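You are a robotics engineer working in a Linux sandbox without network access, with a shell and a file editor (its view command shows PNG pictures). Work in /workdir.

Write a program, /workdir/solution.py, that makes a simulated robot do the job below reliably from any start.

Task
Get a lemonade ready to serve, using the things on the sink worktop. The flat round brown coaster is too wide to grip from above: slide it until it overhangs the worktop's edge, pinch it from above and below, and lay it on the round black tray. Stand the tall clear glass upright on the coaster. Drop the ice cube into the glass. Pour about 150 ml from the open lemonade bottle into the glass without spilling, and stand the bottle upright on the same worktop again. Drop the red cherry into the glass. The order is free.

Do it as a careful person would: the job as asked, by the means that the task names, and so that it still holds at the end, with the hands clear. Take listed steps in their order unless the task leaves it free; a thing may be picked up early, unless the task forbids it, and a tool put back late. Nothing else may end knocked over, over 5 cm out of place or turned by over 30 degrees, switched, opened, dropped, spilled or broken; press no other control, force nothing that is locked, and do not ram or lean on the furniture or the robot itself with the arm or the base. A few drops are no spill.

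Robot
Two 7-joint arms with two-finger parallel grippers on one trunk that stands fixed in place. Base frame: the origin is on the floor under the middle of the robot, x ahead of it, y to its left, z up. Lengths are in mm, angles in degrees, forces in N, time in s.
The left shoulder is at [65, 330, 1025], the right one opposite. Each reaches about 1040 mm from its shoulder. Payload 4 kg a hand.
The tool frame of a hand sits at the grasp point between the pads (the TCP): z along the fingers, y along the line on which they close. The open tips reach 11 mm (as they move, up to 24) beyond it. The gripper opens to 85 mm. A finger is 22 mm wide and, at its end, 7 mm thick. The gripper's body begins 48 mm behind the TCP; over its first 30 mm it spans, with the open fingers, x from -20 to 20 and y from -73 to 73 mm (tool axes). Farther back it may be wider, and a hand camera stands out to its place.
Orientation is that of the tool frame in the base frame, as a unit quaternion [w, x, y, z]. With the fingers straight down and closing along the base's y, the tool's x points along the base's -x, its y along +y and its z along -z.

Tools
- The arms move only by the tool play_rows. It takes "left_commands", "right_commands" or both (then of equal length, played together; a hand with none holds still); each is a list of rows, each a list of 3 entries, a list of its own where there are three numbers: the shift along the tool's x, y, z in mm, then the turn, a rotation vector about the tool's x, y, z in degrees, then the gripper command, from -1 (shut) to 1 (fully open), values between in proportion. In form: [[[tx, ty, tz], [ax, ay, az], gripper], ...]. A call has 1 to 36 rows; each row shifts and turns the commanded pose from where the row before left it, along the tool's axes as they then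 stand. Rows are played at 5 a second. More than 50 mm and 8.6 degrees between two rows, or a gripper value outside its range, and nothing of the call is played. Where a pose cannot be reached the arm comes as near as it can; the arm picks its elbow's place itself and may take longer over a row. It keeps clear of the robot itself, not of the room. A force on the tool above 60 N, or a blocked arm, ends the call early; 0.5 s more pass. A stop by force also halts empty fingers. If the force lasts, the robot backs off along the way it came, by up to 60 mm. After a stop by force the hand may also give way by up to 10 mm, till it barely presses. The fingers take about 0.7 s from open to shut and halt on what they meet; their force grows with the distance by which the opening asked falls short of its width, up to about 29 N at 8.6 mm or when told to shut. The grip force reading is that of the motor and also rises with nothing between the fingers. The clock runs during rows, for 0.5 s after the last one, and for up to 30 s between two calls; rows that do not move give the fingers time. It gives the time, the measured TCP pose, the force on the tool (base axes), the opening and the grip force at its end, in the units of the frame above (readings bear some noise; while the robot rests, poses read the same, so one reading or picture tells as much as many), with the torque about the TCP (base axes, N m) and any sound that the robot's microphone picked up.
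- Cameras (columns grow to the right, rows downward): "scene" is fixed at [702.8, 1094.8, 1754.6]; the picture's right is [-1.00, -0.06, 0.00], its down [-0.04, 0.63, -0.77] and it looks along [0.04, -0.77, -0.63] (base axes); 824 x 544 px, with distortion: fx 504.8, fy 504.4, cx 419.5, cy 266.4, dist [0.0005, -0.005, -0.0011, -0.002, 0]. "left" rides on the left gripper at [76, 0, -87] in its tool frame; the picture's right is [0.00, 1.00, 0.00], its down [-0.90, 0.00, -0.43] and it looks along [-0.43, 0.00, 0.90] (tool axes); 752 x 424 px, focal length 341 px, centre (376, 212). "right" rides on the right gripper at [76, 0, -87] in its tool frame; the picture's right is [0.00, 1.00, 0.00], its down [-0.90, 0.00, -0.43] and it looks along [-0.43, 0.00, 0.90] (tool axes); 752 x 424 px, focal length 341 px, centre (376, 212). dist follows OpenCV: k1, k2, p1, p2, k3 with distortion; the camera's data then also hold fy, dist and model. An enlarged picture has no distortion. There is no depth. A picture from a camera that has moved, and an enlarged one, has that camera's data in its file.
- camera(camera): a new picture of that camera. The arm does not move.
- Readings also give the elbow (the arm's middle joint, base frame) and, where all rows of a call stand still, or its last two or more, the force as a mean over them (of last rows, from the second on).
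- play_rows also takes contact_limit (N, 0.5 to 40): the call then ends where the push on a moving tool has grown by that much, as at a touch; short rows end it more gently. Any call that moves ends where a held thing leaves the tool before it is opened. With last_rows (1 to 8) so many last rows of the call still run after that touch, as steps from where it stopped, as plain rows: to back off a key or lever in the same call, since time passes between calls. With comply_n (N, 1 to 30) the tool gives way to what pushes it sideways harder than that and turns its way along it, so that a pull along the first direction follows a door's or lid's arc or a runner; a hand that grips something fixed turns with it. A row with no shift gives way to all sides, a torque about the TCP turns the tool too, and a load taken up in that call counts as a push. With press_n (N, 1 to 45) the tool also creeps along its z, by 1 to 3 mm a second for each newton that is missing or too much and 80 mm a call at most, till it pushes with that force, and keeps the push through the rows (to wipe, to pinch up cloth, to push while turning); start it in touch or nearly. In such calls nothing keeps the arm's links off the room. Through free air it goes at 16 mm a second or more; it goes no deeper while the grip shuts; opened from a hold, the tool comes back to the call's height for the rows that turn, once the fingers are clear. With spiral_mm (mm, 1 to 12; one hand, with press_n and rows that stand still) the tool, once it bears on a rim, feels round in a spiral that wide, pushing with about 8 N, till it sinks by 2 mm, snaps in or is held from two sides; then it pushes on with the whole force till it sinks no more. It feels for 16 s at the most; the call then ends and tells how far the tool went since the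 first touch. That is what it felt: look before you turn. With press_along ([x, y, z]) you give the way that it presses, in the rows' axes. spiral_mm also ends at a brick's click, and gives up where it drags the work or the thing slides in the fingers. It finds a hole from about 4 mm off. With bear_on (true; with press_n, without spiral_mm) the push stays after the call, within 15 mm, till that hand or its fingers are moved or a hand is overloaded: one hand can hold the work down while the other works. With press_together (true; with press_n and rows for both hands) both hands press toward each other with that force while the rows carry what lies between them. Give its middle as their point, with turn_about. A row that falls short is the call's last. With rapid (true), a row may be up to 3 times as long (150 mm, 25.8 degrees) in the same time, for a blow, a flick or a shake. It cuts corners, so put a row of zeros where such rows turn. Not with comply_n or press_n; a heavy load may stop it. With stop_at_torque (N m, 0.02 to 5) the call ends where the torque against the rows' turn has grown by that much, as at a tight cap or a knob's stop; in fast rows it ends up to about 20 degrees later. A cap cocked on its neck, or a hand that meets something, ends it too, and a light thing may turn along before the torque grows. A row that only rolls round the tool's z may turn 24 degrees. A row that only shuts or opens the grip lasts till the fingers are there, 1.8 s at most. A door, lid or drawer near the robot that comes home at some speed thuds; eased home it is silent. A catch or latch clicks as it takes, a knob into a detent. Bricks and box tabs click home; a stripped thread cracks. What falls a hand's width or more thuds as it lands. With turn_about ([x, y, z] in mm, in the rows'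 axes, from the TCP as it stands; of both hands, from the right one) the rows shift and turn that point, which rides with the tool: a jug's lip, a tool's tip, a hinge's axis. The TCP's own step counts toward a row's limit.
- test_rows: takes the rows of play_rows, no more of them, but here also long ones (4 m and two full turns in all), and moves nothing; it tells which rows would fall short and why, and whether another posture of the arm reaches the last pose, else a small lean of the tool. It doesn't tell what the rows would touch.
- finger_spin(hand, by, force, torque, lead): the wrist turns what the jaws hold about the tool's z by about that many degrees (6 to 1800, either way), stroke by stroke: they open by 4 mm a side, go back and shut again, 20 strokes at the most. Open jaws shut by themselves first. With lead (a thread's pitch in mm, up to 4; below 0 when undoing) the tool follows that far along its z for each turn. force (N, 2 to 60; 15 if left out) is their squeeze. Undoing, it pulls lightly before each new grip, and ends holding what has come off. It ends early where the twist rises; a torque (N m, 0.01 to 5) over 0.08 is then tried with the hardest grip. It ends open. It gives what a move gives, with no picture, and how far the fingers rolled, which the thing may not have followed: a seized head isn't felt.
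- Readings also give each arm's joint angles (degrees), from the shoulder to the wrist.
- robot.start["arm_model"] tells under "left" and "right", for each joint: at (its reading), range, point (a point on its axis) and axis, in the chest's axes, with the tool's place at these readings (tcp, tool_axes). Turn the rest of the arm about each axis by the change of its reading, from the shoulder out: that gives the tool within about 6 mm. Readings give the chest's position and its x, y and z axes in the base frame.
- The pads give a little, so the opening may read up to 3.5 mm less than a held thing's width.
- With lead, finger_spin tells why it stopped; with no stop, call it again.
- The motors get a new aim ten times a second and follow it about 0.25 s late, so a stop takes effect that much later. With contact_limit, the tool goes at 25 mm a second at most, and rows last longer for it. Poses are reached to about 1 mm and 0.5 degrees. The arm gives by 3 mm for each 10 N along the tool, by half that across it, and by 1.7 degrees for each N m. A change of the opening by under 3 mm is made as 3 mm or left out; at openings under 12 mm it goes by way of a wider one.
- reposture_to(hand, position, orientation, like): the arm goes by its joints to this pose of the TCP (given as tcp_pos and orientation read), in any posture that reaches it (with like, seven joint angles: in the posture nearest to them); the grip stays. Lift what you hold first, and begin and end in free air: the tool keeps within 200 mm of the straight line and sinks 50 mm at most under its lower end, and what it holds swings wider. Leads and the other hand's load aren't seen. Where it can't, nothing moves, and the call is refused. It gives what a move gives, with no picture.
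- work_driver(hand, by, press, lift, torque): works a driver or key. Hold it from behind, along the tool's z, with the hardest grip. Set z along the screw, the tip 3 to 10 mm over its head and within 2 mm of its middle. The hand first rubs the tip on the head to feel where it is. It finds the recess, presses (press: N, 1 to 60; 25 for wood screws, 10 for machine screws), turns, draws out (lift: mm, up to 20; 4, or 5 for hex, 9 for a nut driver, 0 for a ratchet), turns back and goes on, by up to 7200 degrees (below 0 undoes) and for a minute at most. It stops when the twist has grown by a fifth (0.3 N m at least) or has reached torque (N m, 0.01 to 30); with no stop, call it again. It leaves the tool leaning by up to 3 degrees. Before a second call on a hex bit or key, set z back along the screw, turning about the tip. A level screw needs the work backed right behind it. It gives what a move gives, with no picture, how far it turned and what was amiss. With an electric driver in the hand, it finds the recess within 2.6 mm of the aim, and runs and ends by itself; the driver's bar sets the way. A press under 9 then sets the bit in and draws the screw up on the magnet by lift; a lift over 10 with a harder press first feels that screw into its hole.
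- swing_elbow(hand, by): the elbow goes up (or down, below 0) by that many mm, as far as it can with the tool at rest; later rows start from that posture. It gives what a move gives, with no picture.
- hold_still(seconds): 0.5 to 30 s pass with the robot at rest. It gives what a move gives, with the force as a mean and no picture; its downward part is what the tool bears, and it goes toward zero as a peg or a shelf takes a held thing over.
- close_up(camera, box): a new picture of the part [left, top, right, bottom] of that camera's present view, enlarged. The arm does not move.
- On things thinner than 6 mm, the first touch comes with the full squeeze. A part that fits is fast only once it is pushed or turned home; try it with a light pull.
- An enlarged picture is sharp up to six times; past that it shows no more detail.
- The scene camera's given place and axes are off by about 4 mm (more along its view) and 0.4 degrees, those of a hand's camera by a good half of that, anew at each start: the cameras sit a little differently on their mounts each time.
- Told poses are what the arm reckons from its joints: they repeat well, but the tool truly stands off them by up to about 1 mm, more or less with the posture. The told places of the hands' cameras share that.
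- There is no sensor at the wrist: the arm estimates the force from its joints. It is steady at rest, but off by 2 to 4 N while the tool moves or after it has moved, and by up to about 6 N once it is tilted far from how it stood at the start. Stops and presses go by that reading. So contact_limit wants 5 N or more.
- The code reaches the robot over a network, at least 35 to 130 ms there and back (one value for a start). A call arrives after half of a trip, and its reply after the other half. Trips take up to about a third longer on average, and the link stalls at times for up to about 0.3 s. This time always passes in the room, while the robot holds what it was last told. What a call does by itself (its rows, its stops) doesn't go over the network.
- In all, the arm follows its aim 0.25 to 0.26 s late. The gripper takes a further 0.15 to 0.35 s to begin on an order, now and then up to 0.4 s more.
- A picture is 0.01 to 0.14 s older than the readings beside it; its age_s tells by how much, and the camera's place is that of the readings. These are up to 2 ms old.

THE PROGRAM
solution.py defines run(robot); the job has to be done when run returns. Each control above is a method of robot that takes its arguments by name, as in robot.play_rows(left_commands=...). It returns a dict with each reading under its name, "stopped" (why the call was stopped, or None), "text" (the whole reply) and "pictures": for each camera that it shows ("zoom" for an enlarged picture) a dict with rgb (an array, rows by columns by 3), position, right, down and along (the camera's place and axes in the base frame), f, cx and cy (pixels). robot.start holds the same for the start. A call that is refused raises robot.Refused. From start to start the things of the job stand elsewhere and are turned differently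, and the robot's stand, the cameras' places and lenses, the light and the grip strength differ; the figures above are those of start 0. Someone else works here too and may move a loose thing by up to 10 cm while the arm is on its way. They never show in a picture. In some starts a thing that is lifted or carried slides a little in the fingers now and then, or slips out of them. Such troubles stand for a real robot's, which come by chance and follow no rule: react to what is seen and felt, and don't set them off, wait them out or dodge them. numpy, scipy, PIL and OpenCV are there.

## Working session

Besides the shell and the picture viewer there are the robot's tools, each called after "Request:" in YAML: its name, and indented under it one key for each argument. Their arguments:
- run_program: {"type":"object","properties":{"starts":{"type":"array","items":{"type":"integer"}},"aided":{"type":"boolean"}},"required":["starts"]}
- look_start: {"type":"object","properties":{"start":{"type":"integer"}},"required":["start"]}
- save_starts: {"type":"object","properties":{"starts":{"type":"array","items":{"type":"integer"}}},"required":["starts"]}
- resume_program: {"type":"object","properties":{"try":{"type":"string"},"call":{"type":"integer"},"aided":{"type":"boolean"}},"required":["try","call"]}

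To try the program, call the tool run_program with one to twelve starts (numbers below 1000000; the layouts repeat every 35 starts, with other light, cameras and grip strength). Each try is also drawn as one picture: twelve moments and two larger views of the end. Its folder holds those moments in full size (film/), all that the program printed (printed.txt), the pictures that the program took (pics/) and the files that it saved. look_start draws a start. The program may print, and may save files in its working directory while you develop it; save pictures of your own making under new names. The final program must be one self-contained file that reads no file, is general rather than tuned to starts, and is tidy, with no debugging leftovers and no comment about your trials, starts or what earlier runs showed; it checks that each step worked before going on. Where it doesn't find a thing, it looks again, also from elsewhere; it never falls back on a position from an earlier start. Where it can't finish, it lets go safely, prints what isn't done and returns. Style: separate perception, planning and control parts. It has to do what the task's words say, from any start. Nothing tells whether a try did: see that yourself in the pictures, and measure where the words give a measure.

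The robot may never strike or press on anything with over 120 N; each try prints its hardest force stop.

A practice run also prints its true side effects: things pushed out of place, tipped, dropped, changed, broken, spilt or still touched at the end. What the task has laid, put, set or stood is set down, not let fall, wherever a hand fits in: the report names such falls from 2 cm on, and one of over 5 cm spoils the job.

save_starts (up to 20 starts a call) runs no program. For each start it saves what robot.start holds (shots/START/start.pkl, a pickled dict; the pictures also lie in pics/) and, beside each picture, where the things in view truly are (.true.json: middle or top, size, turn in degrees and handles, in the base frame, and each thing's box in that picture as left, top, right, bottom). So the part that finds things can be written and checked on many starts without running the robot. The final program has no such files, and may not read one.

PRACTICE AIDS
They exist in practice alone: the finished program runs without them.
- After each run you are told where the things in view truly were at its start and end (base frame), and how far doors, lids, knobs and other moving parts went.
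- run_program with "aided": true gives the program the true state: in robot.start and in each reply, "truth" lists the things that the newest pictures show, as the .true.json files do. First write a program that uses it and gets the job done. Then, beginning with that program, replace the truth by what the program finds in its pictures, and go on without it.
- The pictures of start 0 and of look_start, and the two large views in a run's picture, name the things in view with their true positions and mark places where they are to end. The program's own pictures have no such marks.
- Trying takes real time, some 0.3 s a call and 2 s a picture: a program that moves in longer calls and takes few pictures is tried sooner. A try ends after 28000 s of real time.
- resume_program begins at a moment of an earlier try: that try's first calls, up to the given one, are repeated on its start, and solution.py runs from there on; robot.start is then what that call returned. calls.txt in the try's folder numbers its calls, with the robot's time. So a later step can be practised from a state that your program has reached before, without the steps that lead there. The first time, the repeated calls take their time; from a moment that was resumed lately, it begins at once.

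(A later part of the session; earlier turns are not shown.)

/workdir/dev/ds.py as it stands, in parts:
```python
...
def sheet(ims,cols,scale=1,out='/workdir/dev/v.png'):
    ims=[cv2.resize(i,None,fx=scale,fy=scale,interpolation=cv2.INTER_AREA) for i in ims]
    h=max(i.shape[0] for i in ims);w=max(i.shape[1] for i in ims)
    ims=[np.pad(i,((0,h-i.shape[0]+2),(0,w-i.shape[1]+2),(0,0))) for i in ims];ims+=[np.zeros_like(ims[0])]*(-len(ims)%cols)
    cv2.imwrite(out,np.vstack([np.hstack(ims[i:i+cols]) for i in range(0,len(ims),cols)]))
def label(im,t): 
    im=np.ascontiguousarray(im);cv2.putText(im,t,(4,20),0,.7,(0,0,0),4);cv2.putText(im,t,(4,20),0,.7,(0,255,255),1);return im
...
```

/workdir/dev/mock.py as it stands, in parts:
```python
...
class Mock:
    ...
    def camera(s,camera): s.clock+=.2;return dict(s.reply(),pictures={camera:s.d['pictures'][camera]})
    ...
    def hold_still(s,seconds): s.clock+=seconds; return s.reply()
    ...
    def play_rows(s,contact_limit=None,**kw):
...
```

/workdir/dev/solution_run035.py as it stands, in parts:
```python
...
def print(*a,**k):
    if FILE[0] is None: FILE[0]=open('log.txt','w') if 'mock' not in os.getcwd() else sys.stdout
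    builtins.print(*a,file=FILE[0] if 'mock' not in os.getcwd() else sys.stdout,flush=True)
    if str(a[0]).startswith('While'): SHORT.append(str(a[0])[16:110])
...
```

```bash
cd /workdir && cat > dev/rv.py <<'E'
"""dev/rv.py RUN_DIR cols scale pic-numbers... (no log needed)"""
import sys,glob;sys.path.insert(0,'/workdir/dev')
from ds import *
def files(run): return sorted(glob.glob('/workdir/runs/%s/pics/*.png'%run),key=lambda f:int(f.split('/')[-1].split('_')[0]))
if __name__=='__main__':
    F=files(sys.argv[1]);N={int(f.split('/')[-1].split('_')[0]):f for f in F}
    if len(sys.argv)==2: print(' '.join(f.split('/')[-1][:-4] for f in F))
    else: sheet([label(cv2.imread(N[int(k)]),k) for k in sys.argv[4:]],int(sys.argv[2]),float(sys.argv[3]))
E
python dev/rv.py 037_start235; python dev/rv.py 037_start235 3 0.7 11 12 16 17 23 24 28 29 62 63 73 74
```

```text
000_scene 000_left 000_right 001_scene 002_right 003_left 011_left 012_zoom 016_left 017_zoom 023_left 024_zoom 028_left 029_zoom 038_right 039_zoom 043_right 044_zoom 051_right 052_zoom 056_right 057_zoom 062_right 063_zoom 073_left 074_zoom 081_right 082_zoom 084_right 085_zoom 088_right 089_zoom 096_right 097_zoom 104_left 105_zoom 113_left 114_zoom 120_left 121_zoom 129_right 130_zoom 132_right 133_zoom 135_right 136_zoom 138_right 139_zoom 141_right 142_zoom 148_right 155_right 156_zoom 161_right 162_zoom 164_right 165_zoom 167_right 168_zoom 170_right 171_zoom 173_right 174_zoom 180_right 182_right 184_right 186_right 188_right 190_right 192_right 193_right 194_zoom 197_right 199_right 201_right 203_right 205_right 210_right 211_zoom 212_right 213_zoom 223_right 224_zoom 226_right 227_zoom 237_right 238_zoom 239_zoom 241_right 242_zoom 247_zoom 248_right 249_zoom 256_left 257_zoom 259_left 260_zoom 262_left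 263_zoom 265_left 266_zoom 268_left 269_zoom 274_left 276_left 278_left 280_left 282_left 284_left 286_left 289_left 291_left 295_right 296_zoom 298_zoom 300_zoom 302_zoom 304_zoom 306_zoom 308_zoom 310_zoom 312_zoom 314_zoom 316_zoom 318_zoom 321_zoom 323_zoom 325_zoom 327_zoom 329_zoom 331_zoom 333_zoom 335_zoom 337_zoom 339_zoom 341_zoom 343_zoom 345_zoom 347_zoom 349_zoom 351_zoom 353_zoom 355_zoom 357_zoom 359_zoom 361_zoom 363_zoom 366_zoom 368_zoom 370_zoom 372_zoom 374_zoom 376_zoom 379_zoom 385_left 387_left 389_left 391_left 393_left 395_left 397_left 399_left 400_left 404_left 405_zoom
```

View /workdir/dev/v.png

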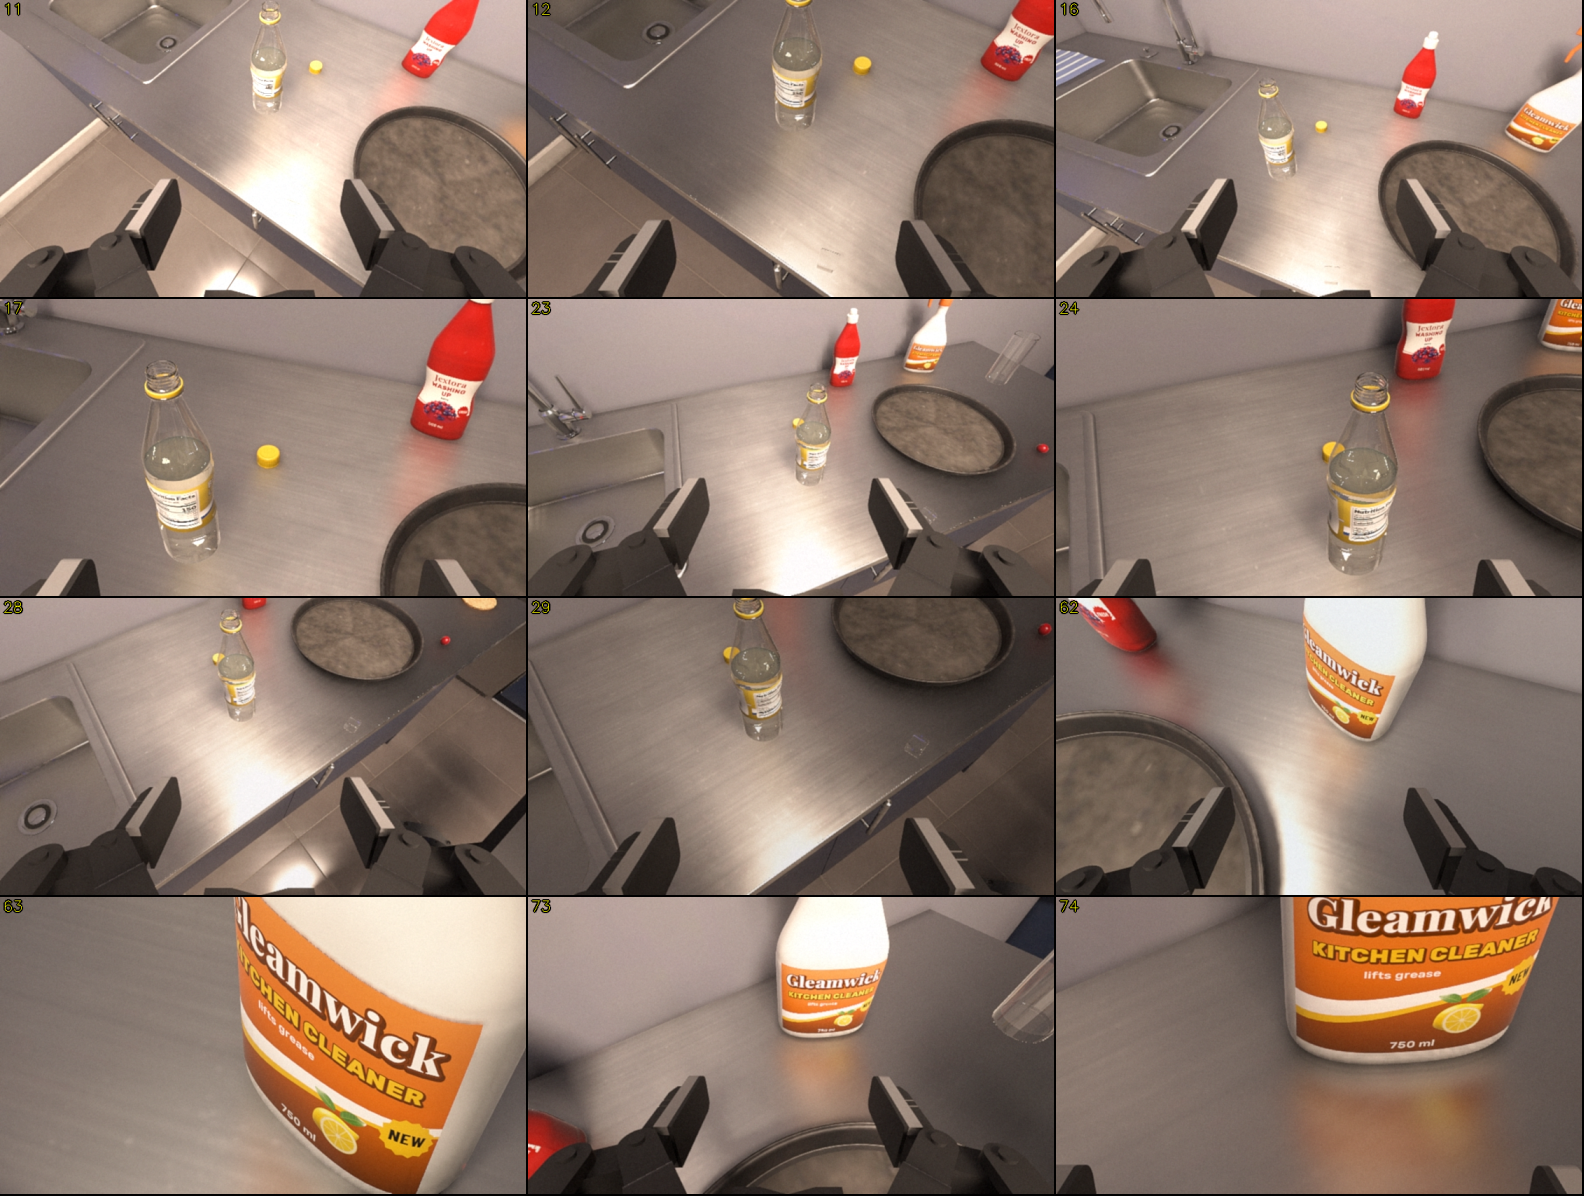

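```bash
cd /workdir && python - <<'E'
import sys;sys.path.insert(0,'/workdir/dev')
from rv import *
F=files('037_start235');N={int(f.split('/')[-1].split('_')[0]):f for f in F}
ks=[302,331,341,345,347,349,351,353,355,357,359,361,363,366,368,370,372,374,376,379]
ims=[]
for k in ks:
    im=cv2.imread(N[k]);w=im.shape[1];ims.append(label(im[:,w//2-150:w//2+150].copy(),str(k)))
sheet(ims,7,0.75)
E
```

```text
(no output)
```

View /workdir/dev/v.png

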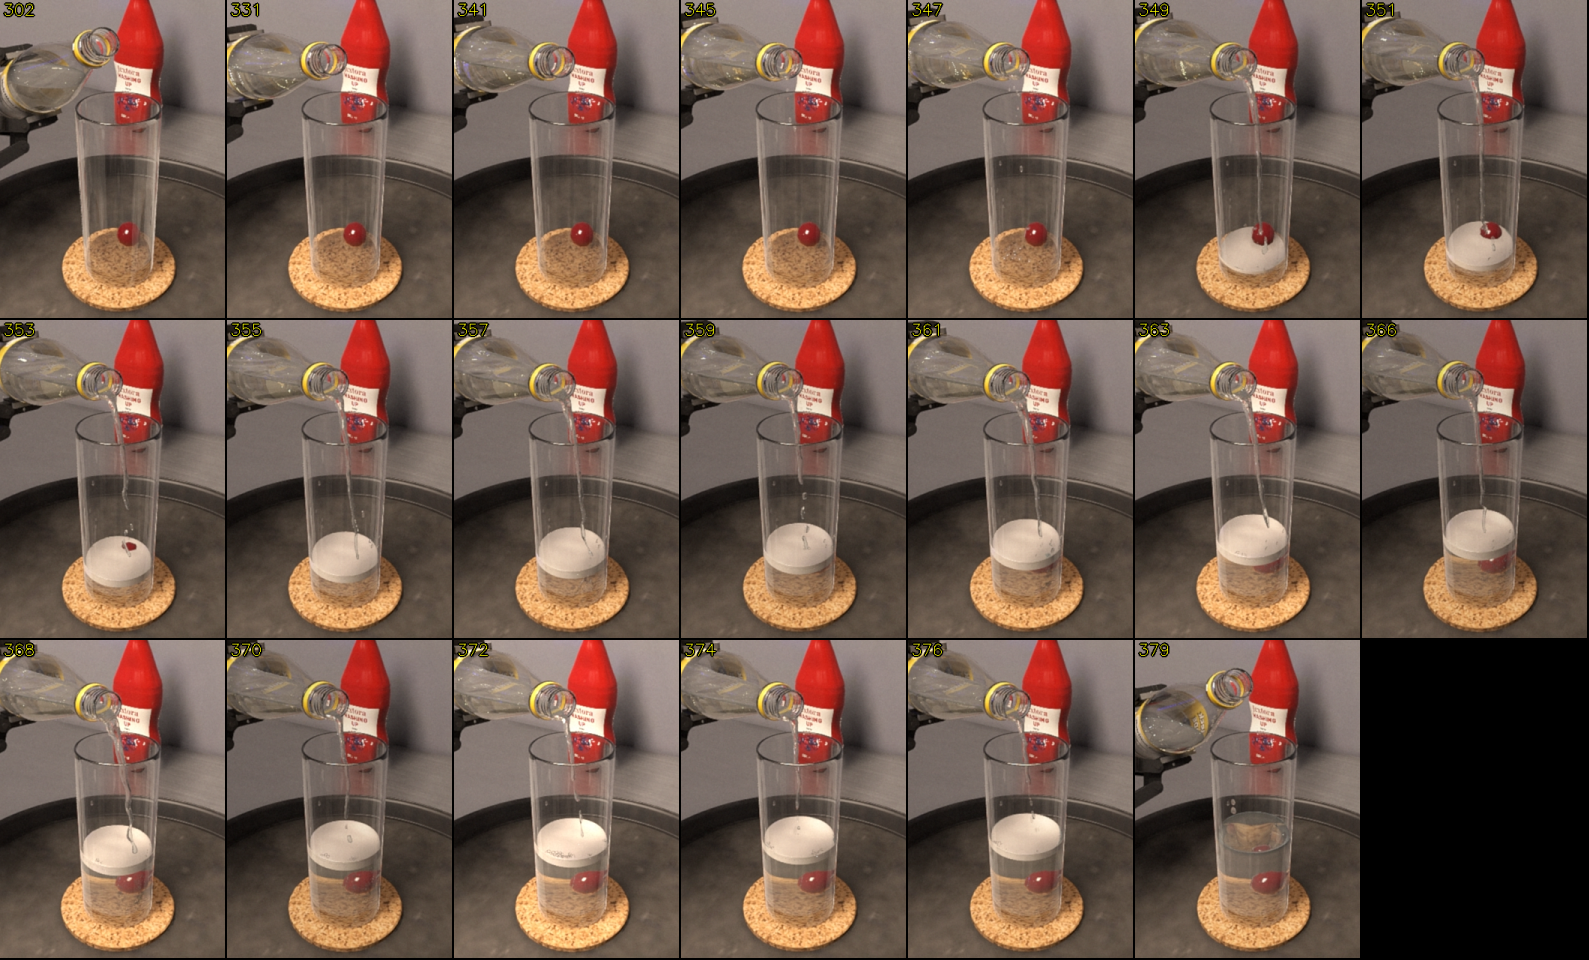

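```bash
cd /workdir && grep -rIl "broken" --include=* . 2>/dev/null | grep -v "^./runs/.*solution.py" | head; ls dev; cat dev/log.py; cat shots/0/pics/*scene*.true.json | head -60
```

```text
aid.py
build.sh
ds.py
ed.py
ev.sh
exp1.py
exp10.py
exp2.py
exp3.py
exp4.py
exp5.py
exp6.py
exp7.py
exp8.py
exp9.py
exp_base.py
fin.py
grip_stats.sh
lg.sh
lint.py
log.py
m0.png
m1.png
m2.png
m3.png
ml.sh
mock.py
mon.sh
mont.py
par.sh
pr.sh
pv.py
replay.py
rv.py
solution_final1.py
solution_run021.py
solution_run024.py
solution_run035.py
summ.py
sv.py
t_cal.py
t_cal2.py
t_cal3.py
t_co.py
t_crop.py
t_crop2.py
t_dbg.py
t_drag.py
t_far.py
t_held.py
t_held2.py
t_ice.py
t_ice3.py
t_ice4.py
t_ice5.py
t_ice6.py
t_ice7.py
t_ice8.py
t_ice9.py
t_ik.py
t_lev.py
t_lev2.py
t_lv.py
t_moment.py
t_moves.py
t_near.py
t_neck.py
t_new.py
t_new2.py
t_ov.py
t_pat.py
t_plan.py
t_prof.py
t_rim.py
t_rz.py
t_rz2.py
t_scene.py
t_slide.py
t_small.py
t_sur.py
t_sv1.py
t_tour.py
truth.py
truth_room.py
util.py
v.png
v1.png


# ---------------- dev tail: logging and dataset (perception is the real one) ----------------
import os, pickle, time, traceback
NAMES={'tray':'round tray','coaster':'coaster','glass':'tall glass','ice':'ice cube','bottle':'lemonade bottle','cherry':'cocktail cherry','cap':'lid','spray':'spray bottle','soap':'washing-up liquid','top':'right sink unit worktop'}
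TRUE={};LOG=[];T0=time.time();CUR={'tag':'survey'};JOB=[None];EXTRA=[]
import builtins,sys
FILE=[None];SHORT=[]
def print(*a,**k):
    if FILE[0] is None: FILE[0]=open('log.txt','w') if 'mock' not in os.getcwd() else sys.stdout
    builtins.print(*a,file=FILE[0] if 'mock' not in os.getcwd() else sys.stdout,flush=True)
    if str(a[0]).startswith('While'): SHORT.append(str(a[0])[16:110])
def slid():
    J=JOB[0];o=[]
    for h in J.hands.values() if J else ():
        if h.hold and h.hold.name in TRUE:
            n=h.hold.name;c=h.measured.place(h.hold.point(UP*SHAPES[n][-1][1]/2));o.append('%s%s t%s'%(n,np.round(TRUE[n]['centre']-c).astype(int).tolist(),TRUE[n]['tilt']))
    return ' '.join(o)
def note_truth(reply):
    for t in reply.get('truth',[]):
        for k,v in NAMES.items():
            if t['name']==v:
                if k!='top' and k in TRUE and np.linalg.norm(np.array(t['centre'])-TRUE[k]['centre'])>4 and not (JOB[0] and JOB[0].holder(k)):
                    print('      truth: %s %s -> %s tilt %s'%(k,TRUE[k]['centre'],t['centre'],t['tilt']))
                TRUE[k]=t
def true_foot(k):
    t=TRUE[k]; return vec(t['centre'],t['foot_top_z'][0] if k!='coaster' else t['centre'][2]-3)
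def err(k): return np.round(JOB[0].world.places[k]-true_foot(k)).astype(int).tolist() if k in TRUE else np.round(JOB[0].world.places[k]).tolist()
_call=Link.call
def call(self,tool,**kw):
    t=time.time()
    try: r=_call(self,tool,**kw)
    except Trouble as e:
        print('   REFUSED',tool,e); raise
    note_truth(r); dt=time.time()-t
    if tool in('play_rows','reposture_to','hold_still','swing_elbow'):
        side='left' if ('left_commands' in kw or kw.get('hand')=='left' or (tool=='hold_still' and JOB[0].hands['left'].hold)) else 'right';k=side+'_'
        rows=kw.get(k+'commands',[])
        extra=[l for l in r['text'].split('\n') if not l.startswith(('left_','right_','chest','clock','stops so far','head pan')) and 'joints allow' not in l]
        print(f"{time.time()-T0:5.0f}r {dt:4.1f} {r['clock']:6.1f} {side[0]} {tool[:4]}{len(rows):3d}",[round(x) for x in r[k+'tcp_pos']],'F',[round(x) for x in r[k+'wrist_force']],'w',r[k+'gripper_width'],round(r[k+'finger_force'],1),'q',[round(x) for x in r[k+'joint angles']],slid(),(r['stopped'] or '')[:110],str(extra or '')[:150])
    elif tool=='test_rows':
        if 'fall short' in r['text']: print('   test_rows:',r['text'][:200])
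    else:
        p=next(iter(r['pictures'].values()));J=JOB[0]
        LOG.append(dict(tag=CUR['tag'],tool=tool,camera=kw['camera'],position=np.array(p['position']),f=p['f'],cx=p['cx'],truth={k:dict(v) for k,v in TRUE.items()},shown=[t['name'] for t in r.get('truth',[])],clock=self.clock,
            hands={s:(h.measured.p,h.measured.R,h.width,h.hold.name if h.hold else None,h.posture) for s,h in J.hands.items()},eyes={s:h.eye for s,h in J.hands.items()},
            holds={s:(h.hold.foot,h.hold.upright) for s,h in J.hands.items() if h.hold},places=dict(J.world.places) if J.world else {},real=dt,**({'world':(tuple(vars(J.world.worktop).values()),J.world.clutter,J.world.ice_yaw)} if J.world else {}),**CUR.get('more',{})))
        print(f"{time.time()-T0:5.0f}r {dt:4.1f}        pic {len(LOG)-1} {tool} {kw['camera']} {CUR['tag']}")
    return r
Link.call=call
def wrap_(owner,name):
    def deco(f):
        old=getattr(owner,name) if owner else globals()[name]
        new=lambda *a,**k: f(old,*a,**k)
        setattr(owner,name,new) if owner else globals().__setitem__(name,new)
    return deco
@wrap_(None,'sightings')
def _(old,world,name,*a):
    F=old(world,name,*a);S=sorted(F,key=lambda s:-s.score);CUR['s_'+name]=' '.join('%.2f'%s.score for s in S[:1]+[s for s in S if apart(s.place,S[0].place)>15][:1]);return F
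@wrap_(Crew,'look_for')
def _(old,self,name,hand):
    st=[f.name for f in traceback.extract_stack() if f.name not in('_','<lambda>','shift_of')];CUR['tag']=st[-1]+':'+name;was=dict(self.world.places)
    try: return old(self,name,hand)
    finally: print('      look',len(LOG)-2,CUR['tag'],CUR.get('s_'+name),'err',err(name),*['MOVED %s %s err %s'%(k,np.round(v-was[k]),err(k)) for k,v in self.world.places.items() if apart(v,was[k])>15])
@wrap_(Crew,'inspect')
def _(old,self,name,place,slants):
    CUR['tag']='inspect:'+name;r=old(self,name,place,slants);print('      inspect',len(LOG)-2,name,np.round(place),r,CUR.get('s_'+name),err(name) if r else '');return r
@wrap_(Crew,'tour')
def _(old,self,views): CUR['tag']='survey'; return old(self,views)
@wrap_(Crew,'survey')
def _(old,self):
    old(self);w=self.world.worktop
    print('      survey',*['%s %s %s;'%(k,CUR.get('s_'+k,''),err(k)) for k in self.world.places],'top',np.round(w.origin),round(w.azimuth,1),w.right_end,w.left_end,'clutter',[np.round(w.coordinates(c[0])).tolist() for c in self.world.clutter],'eyes',[np.round(h.eye-EYE,1).tolist() for h in self.hands.values()])
@wrap_(None,'novelty')
def _(old,*a): v=old(*a);print('      novelty',len(LOG)-1,'%.1f'%v);return v
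@wrap_(None,'find_slide')
def _(old,p,pose,hold,sideways):
    v=old(p,pose,hold,sideways);LOG[-1]['tag']='slide' if sideways<10 else 'neck'
    if v.any() or sideways>10: print('      '+LOG[-1]['tag'],len(LOG)-1,hold.name,np.round(v))
    return v
@wrap_(Job,'recover')
def _(old,self,trouble):
    if not isinstance(trouble,Trouble): print(''.join(traceback.format_exception(trouble)));SHORT.append('BUG')
    return old(self,trouble)
@wrap_(Pouring,'look')
def _(old,self): CUR['tag']='level';CUR['more']=dict(angle=self.angle,glass=self.glass);return old(self)
@wrap_(Pouring,'serve')
def _(old,self): CUR['tag']='neck';CUR['pouring']=self;return old(self)
@wrap_(Pouring,'measure')
def _(old,self):
    r=old(self);print('      pour',len(LOG)-1,'t %.1f angle %.1f amount %.0f'%(self.hand.link.clock,self.angle,self.amount),r);return r
def run(robot):
    note_truth(robot.start)
    JOB[0]=job=Job(robot);end='crash'
    try: end=job.work();[f(job) for f in EXTRA]
    except Exception: SHORT.append(traceback.format_exc()[-400:]);print(traceback.format_exc())
    print('UNDONE',end);builtins.print('UNDONE',end,'ml %.0f'%job.poured,'clock %.0f'%job.link.clock,*SHORT[-6:],sep='; ')
    pickle.dump(LOG,open('log.pkl','wb'))
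{"time_s": 0.0, "things": [{"name": "coaster", "centre": [642.0, -441.0, 913.0], "size": [100.0, 100.0, 6.0], "yaw": 153.0, "tilt": 0, "foot_top_z": [910.0, 916.0], "box": [449, 165, 479, 181]}, {"name": "round tray", "centre": [770.0, 50.0, 922.0], "size": [350.0, 350.0, 24.0], "yaw": 180.0, "tilt": 0, "foot_top_z": [910.0, 934.0], "box": [350, 219, 484, 305]}, {"name": "tall glass", "centre": [787.0, -449.0, 985.0], "size": [64.0, 62.0, 150.0], "yaw": 128.0, "tilt": 0, "foot_top_z": [910.0, 1060.0], "box": [411, 126, 431, 176]}, {"name": "ice cube", "centre": [573.0, 356.0, 922.0], "size": [26.0, 26.0, 24.0], "yaw": 114.0, "tilt": 0, "foot_top_z": [910.0, 934.0], "box": [491, 343, 507, 359]}, {"name": "lemonade bottle", "centre": [766.0, 587.0, 1026.0], "size": [66.0, 66.0, 233.0], "yaw": -25.0, "tilt": 0, "foot_top_z": [910.0, 1143.0], "box": [379, 359, 419, 462]}, {"name": "right sink unit worktop", "top": [838.0, 90.0, 910.0], "size": [1173.0, 596.0], "yaw": -90.0}, {"name": "cocktail cherry", "centre": [610.0, -130.0, 919.0], "size": [21.0, 20.0, 19.0], "yaw": 180.0, "tilt": 0, "foot_top_z": [910.0, 929.0], "box": [472, 220, 479, 227]}]}
```

```bash
cd /workdir && cat > solution.py <<'E'
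def run(robot):
    s = robot.start
    print({k: s[k] for k in ("clock", "right_gripper_width", "right_finger_force", "right_tcp_pos", "right_wrist_force")})
    print(s["text"][-300:])
E
sed -n 200,218p runs/037_start235/calls.txt
```

```text
200 351.8 s close_up
201 354.9 s play_rows
202 359.4 s play_rows
203 360.6 s play_rows
204 361.8 s play_rows
205 363.1 s play_rows
206 363.5 s test_rows
207 364.7 s play_rows
208 368.9 s play_rows
209 369.0 s camera
210 369.3 s close_up
211 370.0 s close_up
212 373.0 s play_rows
213 373.1 s camera
214 373.4 s close_up
215 375.8 s play_rows
216 377.2 s play_rows
217 381.3 s play_rows
218 381.4 s close_up
```

Request:
resume_program:
  try: "037_start235"
  call: 205

```text
start 235: the program ran to its end; ended at 363 s after 0 calls; force stops 0; side effects: cherry is still touched; picture: runs/038_start235/film.png
truly, at the start (base frame, mm): coaster middle [668.0, -340.0, 913.0], turned -2.0 degrees; round tray middle [770.0, 100.0, 922.0], turned 180.0 degrees; tall glass middle [887.0, -266.0, 985.0], turned -63.0 degrees; ice cube middle [563.0, 315.0, 922.0], turned 15.0 degrees; lemonade bottle middle [738.0, 487.0, 1026.0], turned 37.0 degrees; right sink unit worktop top [838.0, 140.0, 910.0], turned -90.0 degrees; cocktail cherry middle [610.0, -80.0, 919.0], turned 180.0 degrees
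truly, at the end (base frame, mm): coaster middle [771.0, 101.0, 917.0], turned -5.0 degrees; round tray middle [770.0, 100.0, 922.0], turned 180.0 degrees; tall glass middle [769.0, 100.0, 995.0], turned -45.0 degrees; ice cube middle [563.0, 315.0, 922.0], turned 15.0 degrees; lemonade bottle middle [738.0, 487.0, 1026.0], turned 37.0 degrees; right sink unit worktop top [838.0, 140.0, 910.0], turned -90.0 degrees; cocktail cherry middle [611.0, -82.0, 920.0], turned 180.0 degrees; spray bottle middle [1038.0, -60.0, 1045.0], turned -120.0 degrees; sink unit cupboard door middle [577.0, -3.0, 515.0], turned to 0.0 degrees (shut 0.0, open 94.0)
truly, parts that move: spray bottle trigger turns from 0 (shut) to 20 (open) degrees: -0 at the start, -0 to -0 on the way, -0 at the end; sink unit cupboard door turns from 0 (shut) to 94 (open) degrees: 0 at the start, 0 to 0 on the way, 0 at the end
{'clock': 363.1, 'right_gripper_width': 19.3, 'right_finger_force': 11.6, 'right_tcp_pos': [612.9, -81.1, 936.4], 'right_wrist_force': [-0.7, -0.8, 0.7]}
th: 19.3
right_finger_force: 11.6
right_joint angles: [9.4, 50.0, -36.0, 57.3, 27.2, 79.6, -15.3]
right_elbow: [377.1, -283.9, 1298.0]
right joints allow a turn about the tool's z of: [180.0, -210.0]
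chest position: [-0.2, -0.1, 1024.6]
chest axes: [[1.0, 0.0, 0.0], [0.0, 1.0, 0.0], [0.0, 0.0, 1.0]]
```

Request:
resume_program:
  try: "037_start235"
  call: 220

```text
start 235: the program ran to its end; ended at 382 s after 0 calls; force stops 0; side effects: none; picture: runs/039_start235/film.png
truly, at the start (base frame, mm): coaster middle [668.0, -340.0, 913.0], turned -2.0 degrees; round tray middle [770.0, 100.0, 922.0], turned 180.0 degrees; tall glass middle [887.0, -266.0, 985.0], turned -63.0 degrees; ice cube middle [563.0, 315.0, 922.0], turned 15.0 degrees; lemonade bottle middle [738.0, 487.0, 1026.0], turned 37.0 degrees; right sink unit worktop top [838.0, 140.0, 910.0], turned -90.0 degrees; cocktail cherry middle [610.0, -80.0, 919.0], turned 180.0 degrees
truly, at the end (base frame, mm): coaster middle [771.0, 101.0, 917.0], turned -5.0 degrees; round tray middle [770.0, 100.0, 922.0], turned 180.0 degrees; tall glass middle [769.0, 100.0, 995.0], turned -45.0 degrees; ice cube middle [563.0, 315.0, 922.0], turned 15.0 degrees; lemonade bottle middle [738.0, 487.0, 1026.0], turned 37.0 degrees; right sink unit worktop top [838.0, 140.0, 910.0], turned -90.0 degrees; spray bottle middle [1038.0, -60.0, 1045.0], turned -120.0 degrees; spray bottle trigger middle [1056.0, -28.0, 1135.0], turned to -0.0 degrees (shut 0.0, open 20.0)
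truly, parts that move: sink unit cupboard door turns from 0 (shut) to 94 (open) degrees: 0 at the start, 0 to 0 on the way, 0 at the end; spray bottle trigger turns from 0 (shut) to 20 (open) degrees: -0 at the start, -0 to -0 on the way, -0 at the end
{'clock': 381.9, 'right_gripper_width': 38.1, 'right_finger_force': 0.1, 'right_tcp_pos': [617.0, 6.2, 1071.8], 'right_wrist_force': [-0.9, -1.2, 1.1]}
1.69 times; it has an f, cx and cy of its own
```

Request:
resume_program:
  try: "037_start235"
  call: 270

```text
start 235: the program ran to its end; ended at 440 s after 0 calls; force stops 0; side effects: lemonade tipped; lemonade broken; lemonade is still touched; picture: runs/040_start235/film.png
truly, at the start (base frame, mm): coaster middle [668.0, -340.0, 913.0], turned -2.0 degrees; round tray middle [770.0, 100.0, 922.0], turned 180.0 degrees; tall glass middle [887.0, -266.0, 985.0], turned -63.0 degrees; ice cube middle [563.0, 315.0, 922.0], turned 15.0 degrees; lemonade bottle middle [738.0, 487.0, 1026.0], turned 37.0 degrees; right sink unit worktop top [838.0, 140.0, 910.0], turned -90.0 degrees; cocktail cherry middle [610.0, -80.0, 919.0], turned 180.0 degrees
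truly, at the end (base frame, mm): coaster middle [771.0, 101.0, 917.0], turned -5.0 degrees; round tray middle [770.0, 100.0, 922.0], turned 180.0 degrees; tall glass middle [769.0, 100.0, 995.0], turned -45.0 degrees; ice cube middle [563.0, 315.0, 922.0], turned 15.0 degrees; lemonade bottle middle [802.0, 207.0, 1060.0], turned 16.0 degrees; right sink unit worktop top [838.0, 140.0, 910.0], turned -90.0 degrees; washing-up liquid middle [1048.0, 240.0, 1022.0], turned -100.0 degrees; lid middle [900.0, 450.0, 918.0], turned 180.0 degrees; spray bottle trigger middle [1056.0, -28.0, 1135.0], turned to -0.0 degrees (shut 0.0, open 20.0); spray bottle middle [1038.0, -60.0, 1045.0], turned -120.0 degrees
truly, parts that move: spray bottle trigger turns from 0 (shut) to 20 (open) degrees: -0 at the start, -0 to -0 on the way, -0 at the end
{'clock': 439.5, 'right_gripper_width': 85.1, 'right_finger_force': 0.1, 'right_tcp_pos': [593.6, -9.7, 1113.9], 'right_wrist_force': [-0.1, -0.8, 0.1]}
.1
right_finger_force: 0.1
right_joint angles: [9.3, 29.4, -27.0, 129.3, -1.5, -66.1, 13.4]
right_elbow: [262.0, -303.0, 1393.1]
left joints allow a turn about the tool's z of: [270.0, -360.0]
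chest position: [-0.1, -0.1, 1024.6]
chest axes: [[1.0, 0.0, -0.0001], [0.0, 1.0, 0.0], [0.0001, 0.0, 1.0]]
```

Request:
resume_program:
  try: "037_start235"
  call: 347

```text
start 235: the program ran to its end; ended at 495 s after 0 calls; force stops 0; side effects: lemonade broken; lemonade is still touched; picture: runs/041_start235/film.png
truly, at the start (base frame, mm): coaster middle [668.0, -340.0, 913.0], turned -2.0 degrees; round tray middle [770.0, 100.0, 922.0], turned 180.0 degrees; tall glass middle [887.0, -266.0, 985.0], turned -63.0 degrees; ice cube middle [563.0, 315.0, 922.0], turned 15.0 degrees; lemonade bottle middle [738.0, 487.0, 1026.0], turned 37.0 degrees; right sink unit worktop top [838.0, 140.0, 910.0], turned -90.0 degrees; cocktail cherry middle [610.0, -80.0, 919.0], turned 180.0 degrees
truly, at the end (base frame, mm): coaster middle [771.0, 101.0, 917.0], turned -5.0 degrees; round tray middle [770.0, 100.0, 922.0], turned 180.0 degrees; tall glass middle [769.0, 100.0, 995.0], turned -45.0 degrees; ice cube middle [563.0, 315.0, 922.0], turned 15.0 degrees; lemonade bottle middle [800.0, 204.0, 1095.0], turned 35.0 degrees; right sink unit worktop top [838.0, 140.0, 910.0], turned -90.0 degrees; washing-up liquid middle [1048.0, 240.0, 1022.0], turned -100.0 degrees; lid middle [900.0, 450.0, 918.0], turned 180.0 degrees; spray bottle trigger middle [1056.0, -28.0, 1135.0], turned to -0.0 degrees (shut 0.0, open 20.0); spray bottle middle [1038.0, -60.0, 1045.0], turned -120.0 degrees
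truly, parts that move: spray bottle trigger turns from 0 (shut) to 20 (open) degrees: -0 at the start, -0 to -0 on the way, -0 at the end
{'clock': 495.2, 'right_gripper_width': 85.1, 'right_finger_force': 0.1, 'right_tcp_pos': [593.6, -9.7, 1113.9], 'right_wrist_force': [-0.2, -0.7, 0.1]}
.1
right_finger_force: 0.1
right_joint angles: [9.3, 29.4, -27.0, 129.3, -1.5, -66.1, 13.3]
right_elbow: [262.0, -303.0, 1393.1]
left joints allow a turn about the tool's z of: [340.0, -350.0]
chest position: [-0.1, -0.1, 1024.6]
chest axes: [[1.0, 0.0, -0.0001], [0.0, 1.0, 0.0], [0.0001, 0.0, 1.0]]
```

```bash
cd /workdir && cat > solution.py <<'E'
def run(robot):
    s = robot.start
    print({k: s[k] for k in ("clock", "left_gripper_width", "left_finger_force", "left_tcp_pos", "left_wrist_force")})
    print(robot.hold_still(seconds=1)["text"][:400])
E
cat dev/grip_stats.sh; for d in runs/03[56]_start* runs/02[14]_start*; do echo -n "$d: "; grep -E " [lr] play" $d/log.txt | awk '{for(i=1;i<=NF;i++) if($i=="w" && $(i+1)>50 && $(i+1)<61.2 && $(i+2)>10) print $(i+1), $(i+2)}' | sort -k2 -n | awk 'NR==1{a=$0} {b=$0} END{print a, " .. ", b, NR}'; done
```

```text
grep "BAD\|While" runs/$1_start*/log.txt | sed 's/runs.0.._//; s/.log.txt:cherry T//'; for f in runs/$1_start*; do grep "^cherry T" $f/log.txt | python -c "
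import sys,numpy as np,collections
D=collections.defaultdict(list)
for l in sys.stdin:
    p=l.split();D[p[2]].append((float(p[4]),float(p[5].split('/')[1]),float(p[6].split('/')[1]),'BAD' in l,float(p[6].split('/')[0]),float(p[3])))
for c,v in sorted(D.items()):
    v=np.array(v);g=v[v[:,3]==0];print('$f'[-3:],c,len(v),'bad',v[:,3].sum(),'dur',np.percentile(g[:,0],[0,50,100]).round(1),'f',np.percentile(g[:,2],[0,10,50,90,100]).round(1),'W',g[0,5],g[-1,5],'w',g[0,4],g[-1,4])
"; done; date
runs/035_start175: 56.3 31.9  ..  56.3 34.0 71
runs/035_start176: 58.9 24.7  ..  59.3 26.1 54
runs/035_start177: 58.8 26.7  ..  60.8 28.2 76
runs/035_start179: 58.5 23.4  ..  58.5 25.2 87
runs/035_start180: 56.8 23.4  ..  57.5 26.1 63
runs/035_start182: 56.8 32.5  ..  56.8 34.3 59
runs/035_start185: 57.5 22.9  ..  57.5 24.4 65
runs/035_start192: 58.0 28.3  ..  58.3 30.8 55
runs/035_start201: 60.7 29.0  ..  57.0 32.6 122
runs/035_start207: 59.5 18.6  ..  60.4 20.4 63
runs/035_start208: 56.5 36.1  ..  56.5 37.8 67
runs/035_start209: 58.4 31.9  ..  58.4 33.8 61
runs/036_start213: 58.0 35.4  ..  58.0 37.4 64
runs/036_start216: 53.9 33.7  ..  53.9 35.8 85
runs/036_start218: 56.4 34.0  ..  60.8 38.1 80
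runs/036_start219: 57.5 19.6  ..  57.5 21.3 59
runs/036_start221: 57.2 38.0  ..  57.2 39.9 63
runs/036_start222: 56.9 31.3  ..  56.9 33.1 68
runs/036_start223: 56.9 31.8  ..  56.9 33.3 60
runs/036_start224: 57.5 25.2  ..  58.1 27.3 67
runs/036_start225: 56.7 32.4  ..  56.7 33.9 63
runs/036_start226: 56.3 33.0  ..  56.7 35.2 64
runs/036_start228: 57.6 30.5  ..  60.9 33.0 66
runs/036_start229: 58.5 19.5  ..  58.5 21.4 62
runs/021_start106: 59.3 18.9  ..  60.8 20.4 53
runs/021_start108: 59.1 19.0  ..  59.5 20.4 47
runs/021_start109: 57.2 31.0  ..  58.4 36.3 55
runs/021_start110:   ..   0
runs/021_start112: 56.8 23.7  ..  57.5 28.0 51
runs/021_start113: 55.7 34.6  ..  60.7 40.4 50
runs/021_start114: 56.0 31.5  ..  60.8 33.8 50
runs/021_start116: 58.4 32.0  ..  57.9 33.7 43
runs/021_start117: 56.2 37.8  ..  56.2 39.6 51
runs/021_start118: 56.8 32.2  ..  56.8 33.8 45
runs/021_start120: 56.5 33.0  ..  61.1 37.9 53
runs/021_start131: 57.9 33.3  ..  57.9 35.1 63
runs/024_start156: 60.8 19.9  ..  57.7 22.6 76
runs/024_start157: 58.0 31.2  ..  58.0 34.4 59
runs/024_start158: 58.9 20.9  ..  60.8 23.2 69
runs/024_start159: 55.7 37.6  ..  56.3 41.9 66
runs/024_start160: 58.1 29.6  ..  58.1 31.3 65
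runs/024_start163: 57.3 37.2  ..  60.8 40.0 81
runs/024_start164:   ..   0
runs/024_start165: 56.8 28.5  ..  55.6 32.5 63
runs/024_start167: 57.5 35.2  ..  57.5 37.4 63
runs/024_start168: 58.4 32.2  ..  58.4 34.3 87
runs/024_start169: 56.0 36.4  ..  56.4 39.3 58
runs/024_start171: 57.9 37.6  ..  57.9 39.9 62
```

Request:
resume_program:
  try: "037_start235"
  call: 241

```text
start 235: the program ran to its end; ended at 415 s after 1 calls; force stops 0; side effects: lemonade broken; lemonade is still touched; picture: runs/042_start235/film.png
truly, at the start (base frame, mm): coaster middle [668.0, -340.0, 913.0], turned -2.0 degrees; round tray middle [770.0, 100.0, 922.0], turned 180.0 degrees; tall glass middle [887.0, -266.0, 985.0], turned -63.0 degrees; ice cube middle [563.0, 315.0, 922.0], turned 15.0 degrees; lemonade bottle middle [738.0, 487.0, 1026.0], turned 37.0 degrees; right sink unit worktop top [838.0, 140.0, 910.0], turned -90.0 degrees; cocktail cherry middle [610.0, -80.0, 919.0], turned 180.0 degrees
truly, at the end (base frame, mm): coaster middle [771.0, 101.0, 917.0], turned -5.0 degrees; round tray middle [770.0, 100.0, 922.0], turned 180.0 degrees; tall glass middle [769.0, 100.0, 995.0], turned -45.0 degrees; ice cube middle [563.0, 315.0, 922.0], turned 15.0 degrees; lemonade bottle middle [739.0, 485.0, 1027.0], turned 36.0 degrees; right sink unit worktop top [838.0, 140.0, 910.0], turned -90.0 degrees; lid middle [900.0, 450.0, 918.0], turned 180.0 degrees; washing-up liquid middle [1048.0, 240.0, 1022.0], turned -100.0 degrees
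truly, parts that move: spray bottle trigger turns from 0 (shut) to 20 (open) degrees: -0 at the start, -0 to -0 on the way, -0 at the end
{'clock': 413.1, 'left_gripper_width': 54.0, 'left_finger_force': 38.0, 'left_tcp_pos': [736.1, 486.5, 1010.6], 'left_wrist_force': [-1.8, -0.1, -1.1]}
clock: 414.7
left_tcp_pos: [736.1, 486.5, 1010.6]
left_orientation: [0.105, 0.699, -0.105, 0.699]
left_wrist_force: [-1.8, -0.2, -1.2]
left_mean force: [-1.77, -0.21, -1.16]
left_torque: [-0.18, -0.03, 0.05]
left_gripper_width: 54.0
left_finger_force: 37.8
left_joint angles: [-39.8, 50.7, -9.9, 105.0, 55.0, -69.1, -15.4]
left_elbow: [306.0, 542.0, 1292.1]
right_tcp_pos: [287.6, -657.9, 1268.3]
rig
```

```bash
cd /workdir && cat > solution.py <<'E'
def run(robot):
    for opening in (66, 60, 57, 54, 51, 48):
        s = robot.play_rows(left_commands=[[[0, 0, 0], [0, 0, 0], 2 * opening / 85 - 1]])
        t = robot.hold_still(seconds=0.5)
        print(opening, s["clock"], s["left_gripper_width"], s["left_finger_force"], t["left_gripper_width"], t["left_finger_force"])
E
```

```text
(no output)
```

Request:
resume_program:
  try: "037_start235"
  call: 240

```text
start 235: the program ran to its end; ended at 427 s after 12 calls; force stops 0; side effects: lemonade is still touched; picture: runs/043_start235/film.png
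truly, at the start (base frame, mm): coaster middle [668.0, -340.0, 913.0], turned -2.0 degrees; round tray middle [770.0, 100.0, 922.0], turned 180.0 degrees; tall glass middle [887.0, -266.0, 985.0], turned -63.0 degrees; ice cube middle [563.0, 315.0, 922.0], turned 15.0 degrees; lemonade bottle middle [738.0, 487.0, 1026.0], turned 37.0 degrees; right sink unit worktop top [838.0, 140.0, 910.0], turned -90.0 degrees; cocktail cherry middle [610.0, -80.0, 919.0], turned 180.0 degrees
truly, at the end (base frame, mm): coaster middle [771.0, 101.0, 917.0], turned -5.0 degrees; round tray middle [770.0, 100.0, 922.0], turned 180.0 degrees; tall glass middle [769.0, 100.0, 995.0], turned -45.0 degrees; ice cube middle [563.0, 315.0, 922.0], turned 15.0 degrees; lemonade bottle middle [739.0, 485.0, 1027.0], turned 36.0 degrees; right sink unit worktop top [838.0, 140.0, 910.0], turned -90.0 degrees; lid middle [900.0, 450.0, 918.0], turned 180.0 degrees; washing-up liquid middle [1048.0, 240.0, 1022.0], turned -100.0 degrees
truly, parts that move: spray bottle trigger turns from 0 (shut) to 20 (open) degrees: -0 at the start, -0 to -0 on the way, -0 at the end
66 412.4 66.1 0.1 66.1 0.2
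60 415.5 61.3 4.8 61.3 3.8
57 418.8 59.6 14.6 59.6 14.3
54 421.7 58.0 24.8 58.0 24.6
51 424.1 56.3 33.9 56.3 34.5
48 426.1 56.3 34.5 56.3 34.6
```

```bash
cd /workdir && cat > solution.py <<'E'
def run(robot):
    for rep in range(3):
      for seq in ((64, 56, 0), (64, 58, 52, 0), (64, 56, 48), (62, 54, 46), (62, 55, 49)):
        out = []
        for opening in seq:
            s = robot.play_rows(left_commands=[[[0, 0, 0], [0, 0, 0], 2 * opening / 85 - 1]])
            out.append((opening, s["left_gripper_width"], s["left_finger_force"]))
        print(out)
        robot.play_rows(left_commands=[[[0, 0, 0], [0, 0, 0], 1]])
E
```

```text
(no output)
```

Request:
resume_program:
  try: "037_start235"
  call: 240

```text
start 235: the program ran to its end; ended at 500 s after 63 calls; force stops 0; side effects: lemonade broken; picture: runs/044_start235/film.png
truly, at the start (base frame, mm): coaster middle [668.0, -340.0, 913.0], turned -2.0 degrees; round tray middle [770.0, 100.0, 922.0], turned 180.0 degrees; tall glass middle [887.0, -266.0, 985.0], turned -63.0 degrees; ice cube middle [563.0, 315.0, 922.0], turned 15.0 degrees; lemonade bottle middle [738.0, 487.0, 1026.0], turned 37.0 degrees; right sink unit worktop top [838.0, 140.0, 910.0], turned -90.0 degrees; cocktail cherry middle [610.0, -80.0, 919.0], turned 180.0 degrees
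truly, at the end (base frame, mm): coaster middle [771.0, 101.0, 917.0], turned -5.0 degrees; round tray middle [770.0, 100.0, 922.0], turned 180.0 degrees; tall glass middle [769.0, 100.0, 995.0], turned -45.0 degrees; ice cube middle [563.0, 315.0, 922.0], turned 15.0 degrees; lemonade bottle middle [745.0, 484.0, 1026.0], turned 32.0 degrees; right sink unit worktop top [838.0, 140.0, 910.0], turned -90.0 degrees; lid middle [900.0, 450.0, 918.0], turned 180.0 degrees; washing-up liquid middle [1048.0, 240.0, 1022.0], turned -100.0 degrees
[(64, 64.1, 0.1), (56, 59.1, 19.1), (0, 55.7, 36.9)]
[(64, 64.4, 0.1), (58, 58.5, 0.1), (52, 55.2, 21.9), (0, 54.0, 36.5)]
[(64, 64.4, 0.1), (56, 59.6, 0.1), (48, 53.5, 37.7)]
[(62, 61.9, 0.1), (54, 55.7, 11.7), (46, 53.2, 39.3)]
[(62, 62.4, 0.1), (55, 54.9, 27.9), (49, 54.0, 27.6)]
[(64, 64.4, 0.1), (56, 56.8, 1.3), (0, 53.2, 39.8)]
[(64, 64.4, 0.1), (58, 58.5, 0.2), (52, 54.9, 14.3), (0, 53.2, 34.8)]
[(64, 64.4, 0.1), (56, 56.3, 0.7), (48, 53.2, 34.3)]
[(62, 62.4, 0.1), (54, 55.7, 7.8), (46, 53.5, 32.2)]
[(62, 62.4, 0.1), (55, 53.5, 33.1), (49, 54.9, 19.4)]
[(64, 64.4, 0.1), (56, 56.3, 0.3), (0, 52.4, 41.3)]
[(64, 64.4, 0.1), (58, 58.5, 0.1), (52, 54.0, 14.6), (0, 52.9, 35.1)]
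[(64, 64.1, 0.1), (56, 56.0, 0.5), (48, 53.2, 26.9)]
[(62, 62.4, 0.0), (54, 56.3, 0.0), (46, 52.4, 40.9)]
[(62, 62.4, 0.0), (55, 55.7, 0.6), (49, 53.2, 23.6)]
```

```bash
cd /workdir && cat > solution.py <<'E'
def run(robot):
    for rep in range(8):
        out = []
        for opening in (66, 63, 60, 57, 54, 51):
            s = robot.play_rows(left_commands=[[[0, 0, 0], [0, 0, 0], 2 * opening / 85 - 1]])
            out.append((opening, s["left_gripper_width"], s["left_finger_force"]))
            if s["left_finger_force"] > 18: break
        t = [x for x in robot.camera(camera="left").get("truth", []) if "lemonade" in x["name"]]
        print(out[1:], [(x["centre"], x["yaw"], x["tilt"], x["size"]) for x in t])
        robot.play_rows(left_commands=[[[0, 0, 0], [0, 0, 0], 1]])
E
```

```text
(no output)
```

Request:
resume_program:
  try: "037_start235"
  call: 240
  aided: true

```text
start 235: the program ran to its end; ended at 477 s after 54 calls; force stops 0; side effects: none; picture: runs/045_start235/film.png
truly, at the start (base frame, mm): coaster middle [668.0, -340.0, 913.0], turned -2.0 degrees; round tray middle [770.0, 100.0, 922.0], turned 180.0 degrees; tall glass middle [887.0, -266.0, 985.0], turned -63.0 degrees; ice cube middle [563.0, 315.0, 922.0], turned 15.0 degrees; lemonade bottle middle [738.0, 487.0, 1026.0], turned 37.0 degrees; right sink unit worktop top [838.0, 140.0, 910.0], turned -90.0 degrees; cocktail cherry middle [610.0, -80.0, 919.0], turned 180.0 degrees
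truly, at the end (base frame, mm): coaster middle [771.0, 101.0, 917.0], turned -5.0 degrees; round tray middle [770.0, 100.0, 922.0], turned 180.0 degrees; tall glass middle [769.0, 100.0, 995.0], turned -45.0 degrees; ice cube middle [563.0, 315.0, 922.0], turned 15.0 degrees; lemonade bottle middle [741.0, 484.0, 1026.0], turned 35.0 degrees; right sink unit worktop top [838.0, 140.0, 910.0], turned -90.0 degrees; lid middle [900.0, 450.0, 918.0], turned 180.0 degrees; washing-up liquid middle [1048.0, 240.0, 1022.0], turned -100.0 degrees
[(63, 63.3, 0.7), (60, 61.3, 3.8), (57, 59.6, 14.2), (54, 58.8, 24.6)] [([739.0, 485.0, 1027.0], 37.0, 1, [66.0, 66.0, 233.0])]
[(63, 63.3, 0.1), (60, 58.0, 31.1)] [([739.0, 485.0, 1027.0], 36.0, 0, [66.0, 66.0, 233.0])]
[(63, 63.3, 0.1), (60, 60.8, 2.5), (57, 59.1, 14.2), (54, 58.5, 24.1)] [([739.0, 485.0, 1027.0], 36.0, 0, [66.0, 66.0, 233.0])]
[(63, 62.7, 0.0), (60, 60.8, 3.2), (57, 59.1, 13.1), (54, 58.5, 23.4)] [([739.0, 485.0, 1026.0], 35.0, 0, [66.0, 66.0, 233.0])]
[(63, 62.7, 0.2), (60, 60.8, 3.3), (57, 59.6, 11.6), (54, 58.5, 27.5)] [([740.0, 485.0, 1026.0], 35.0, 0, [66.0, 66.0, 233.0])]
[(63, 63.3, 0.0), (60, 60.8, 1.7), (57, 59.6, 11.2), (54, 58.0, 27.5)] [([740.0, 485.0, 1026.0], 35.0, 0, [66.0, 66.0, 233.0])]
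[(63, 63.3, 0.0), (60, 60.8, 2.5), (57, 59.1, 14.0), (54, 58.5, 24.5)] [([741.0, 484.0, 1027.0], 35.0, 0, [66.0, 66.0, 233.0])]
[(63, 63.3, 0.0), (60, 60.8, 2.4), (57, 59.6, 11.3), (54, 58.0, 26.5)] [([741.0, 484.0, 1026.0], 35.0, 0, [66.0, 66.0, 233.0])]
```

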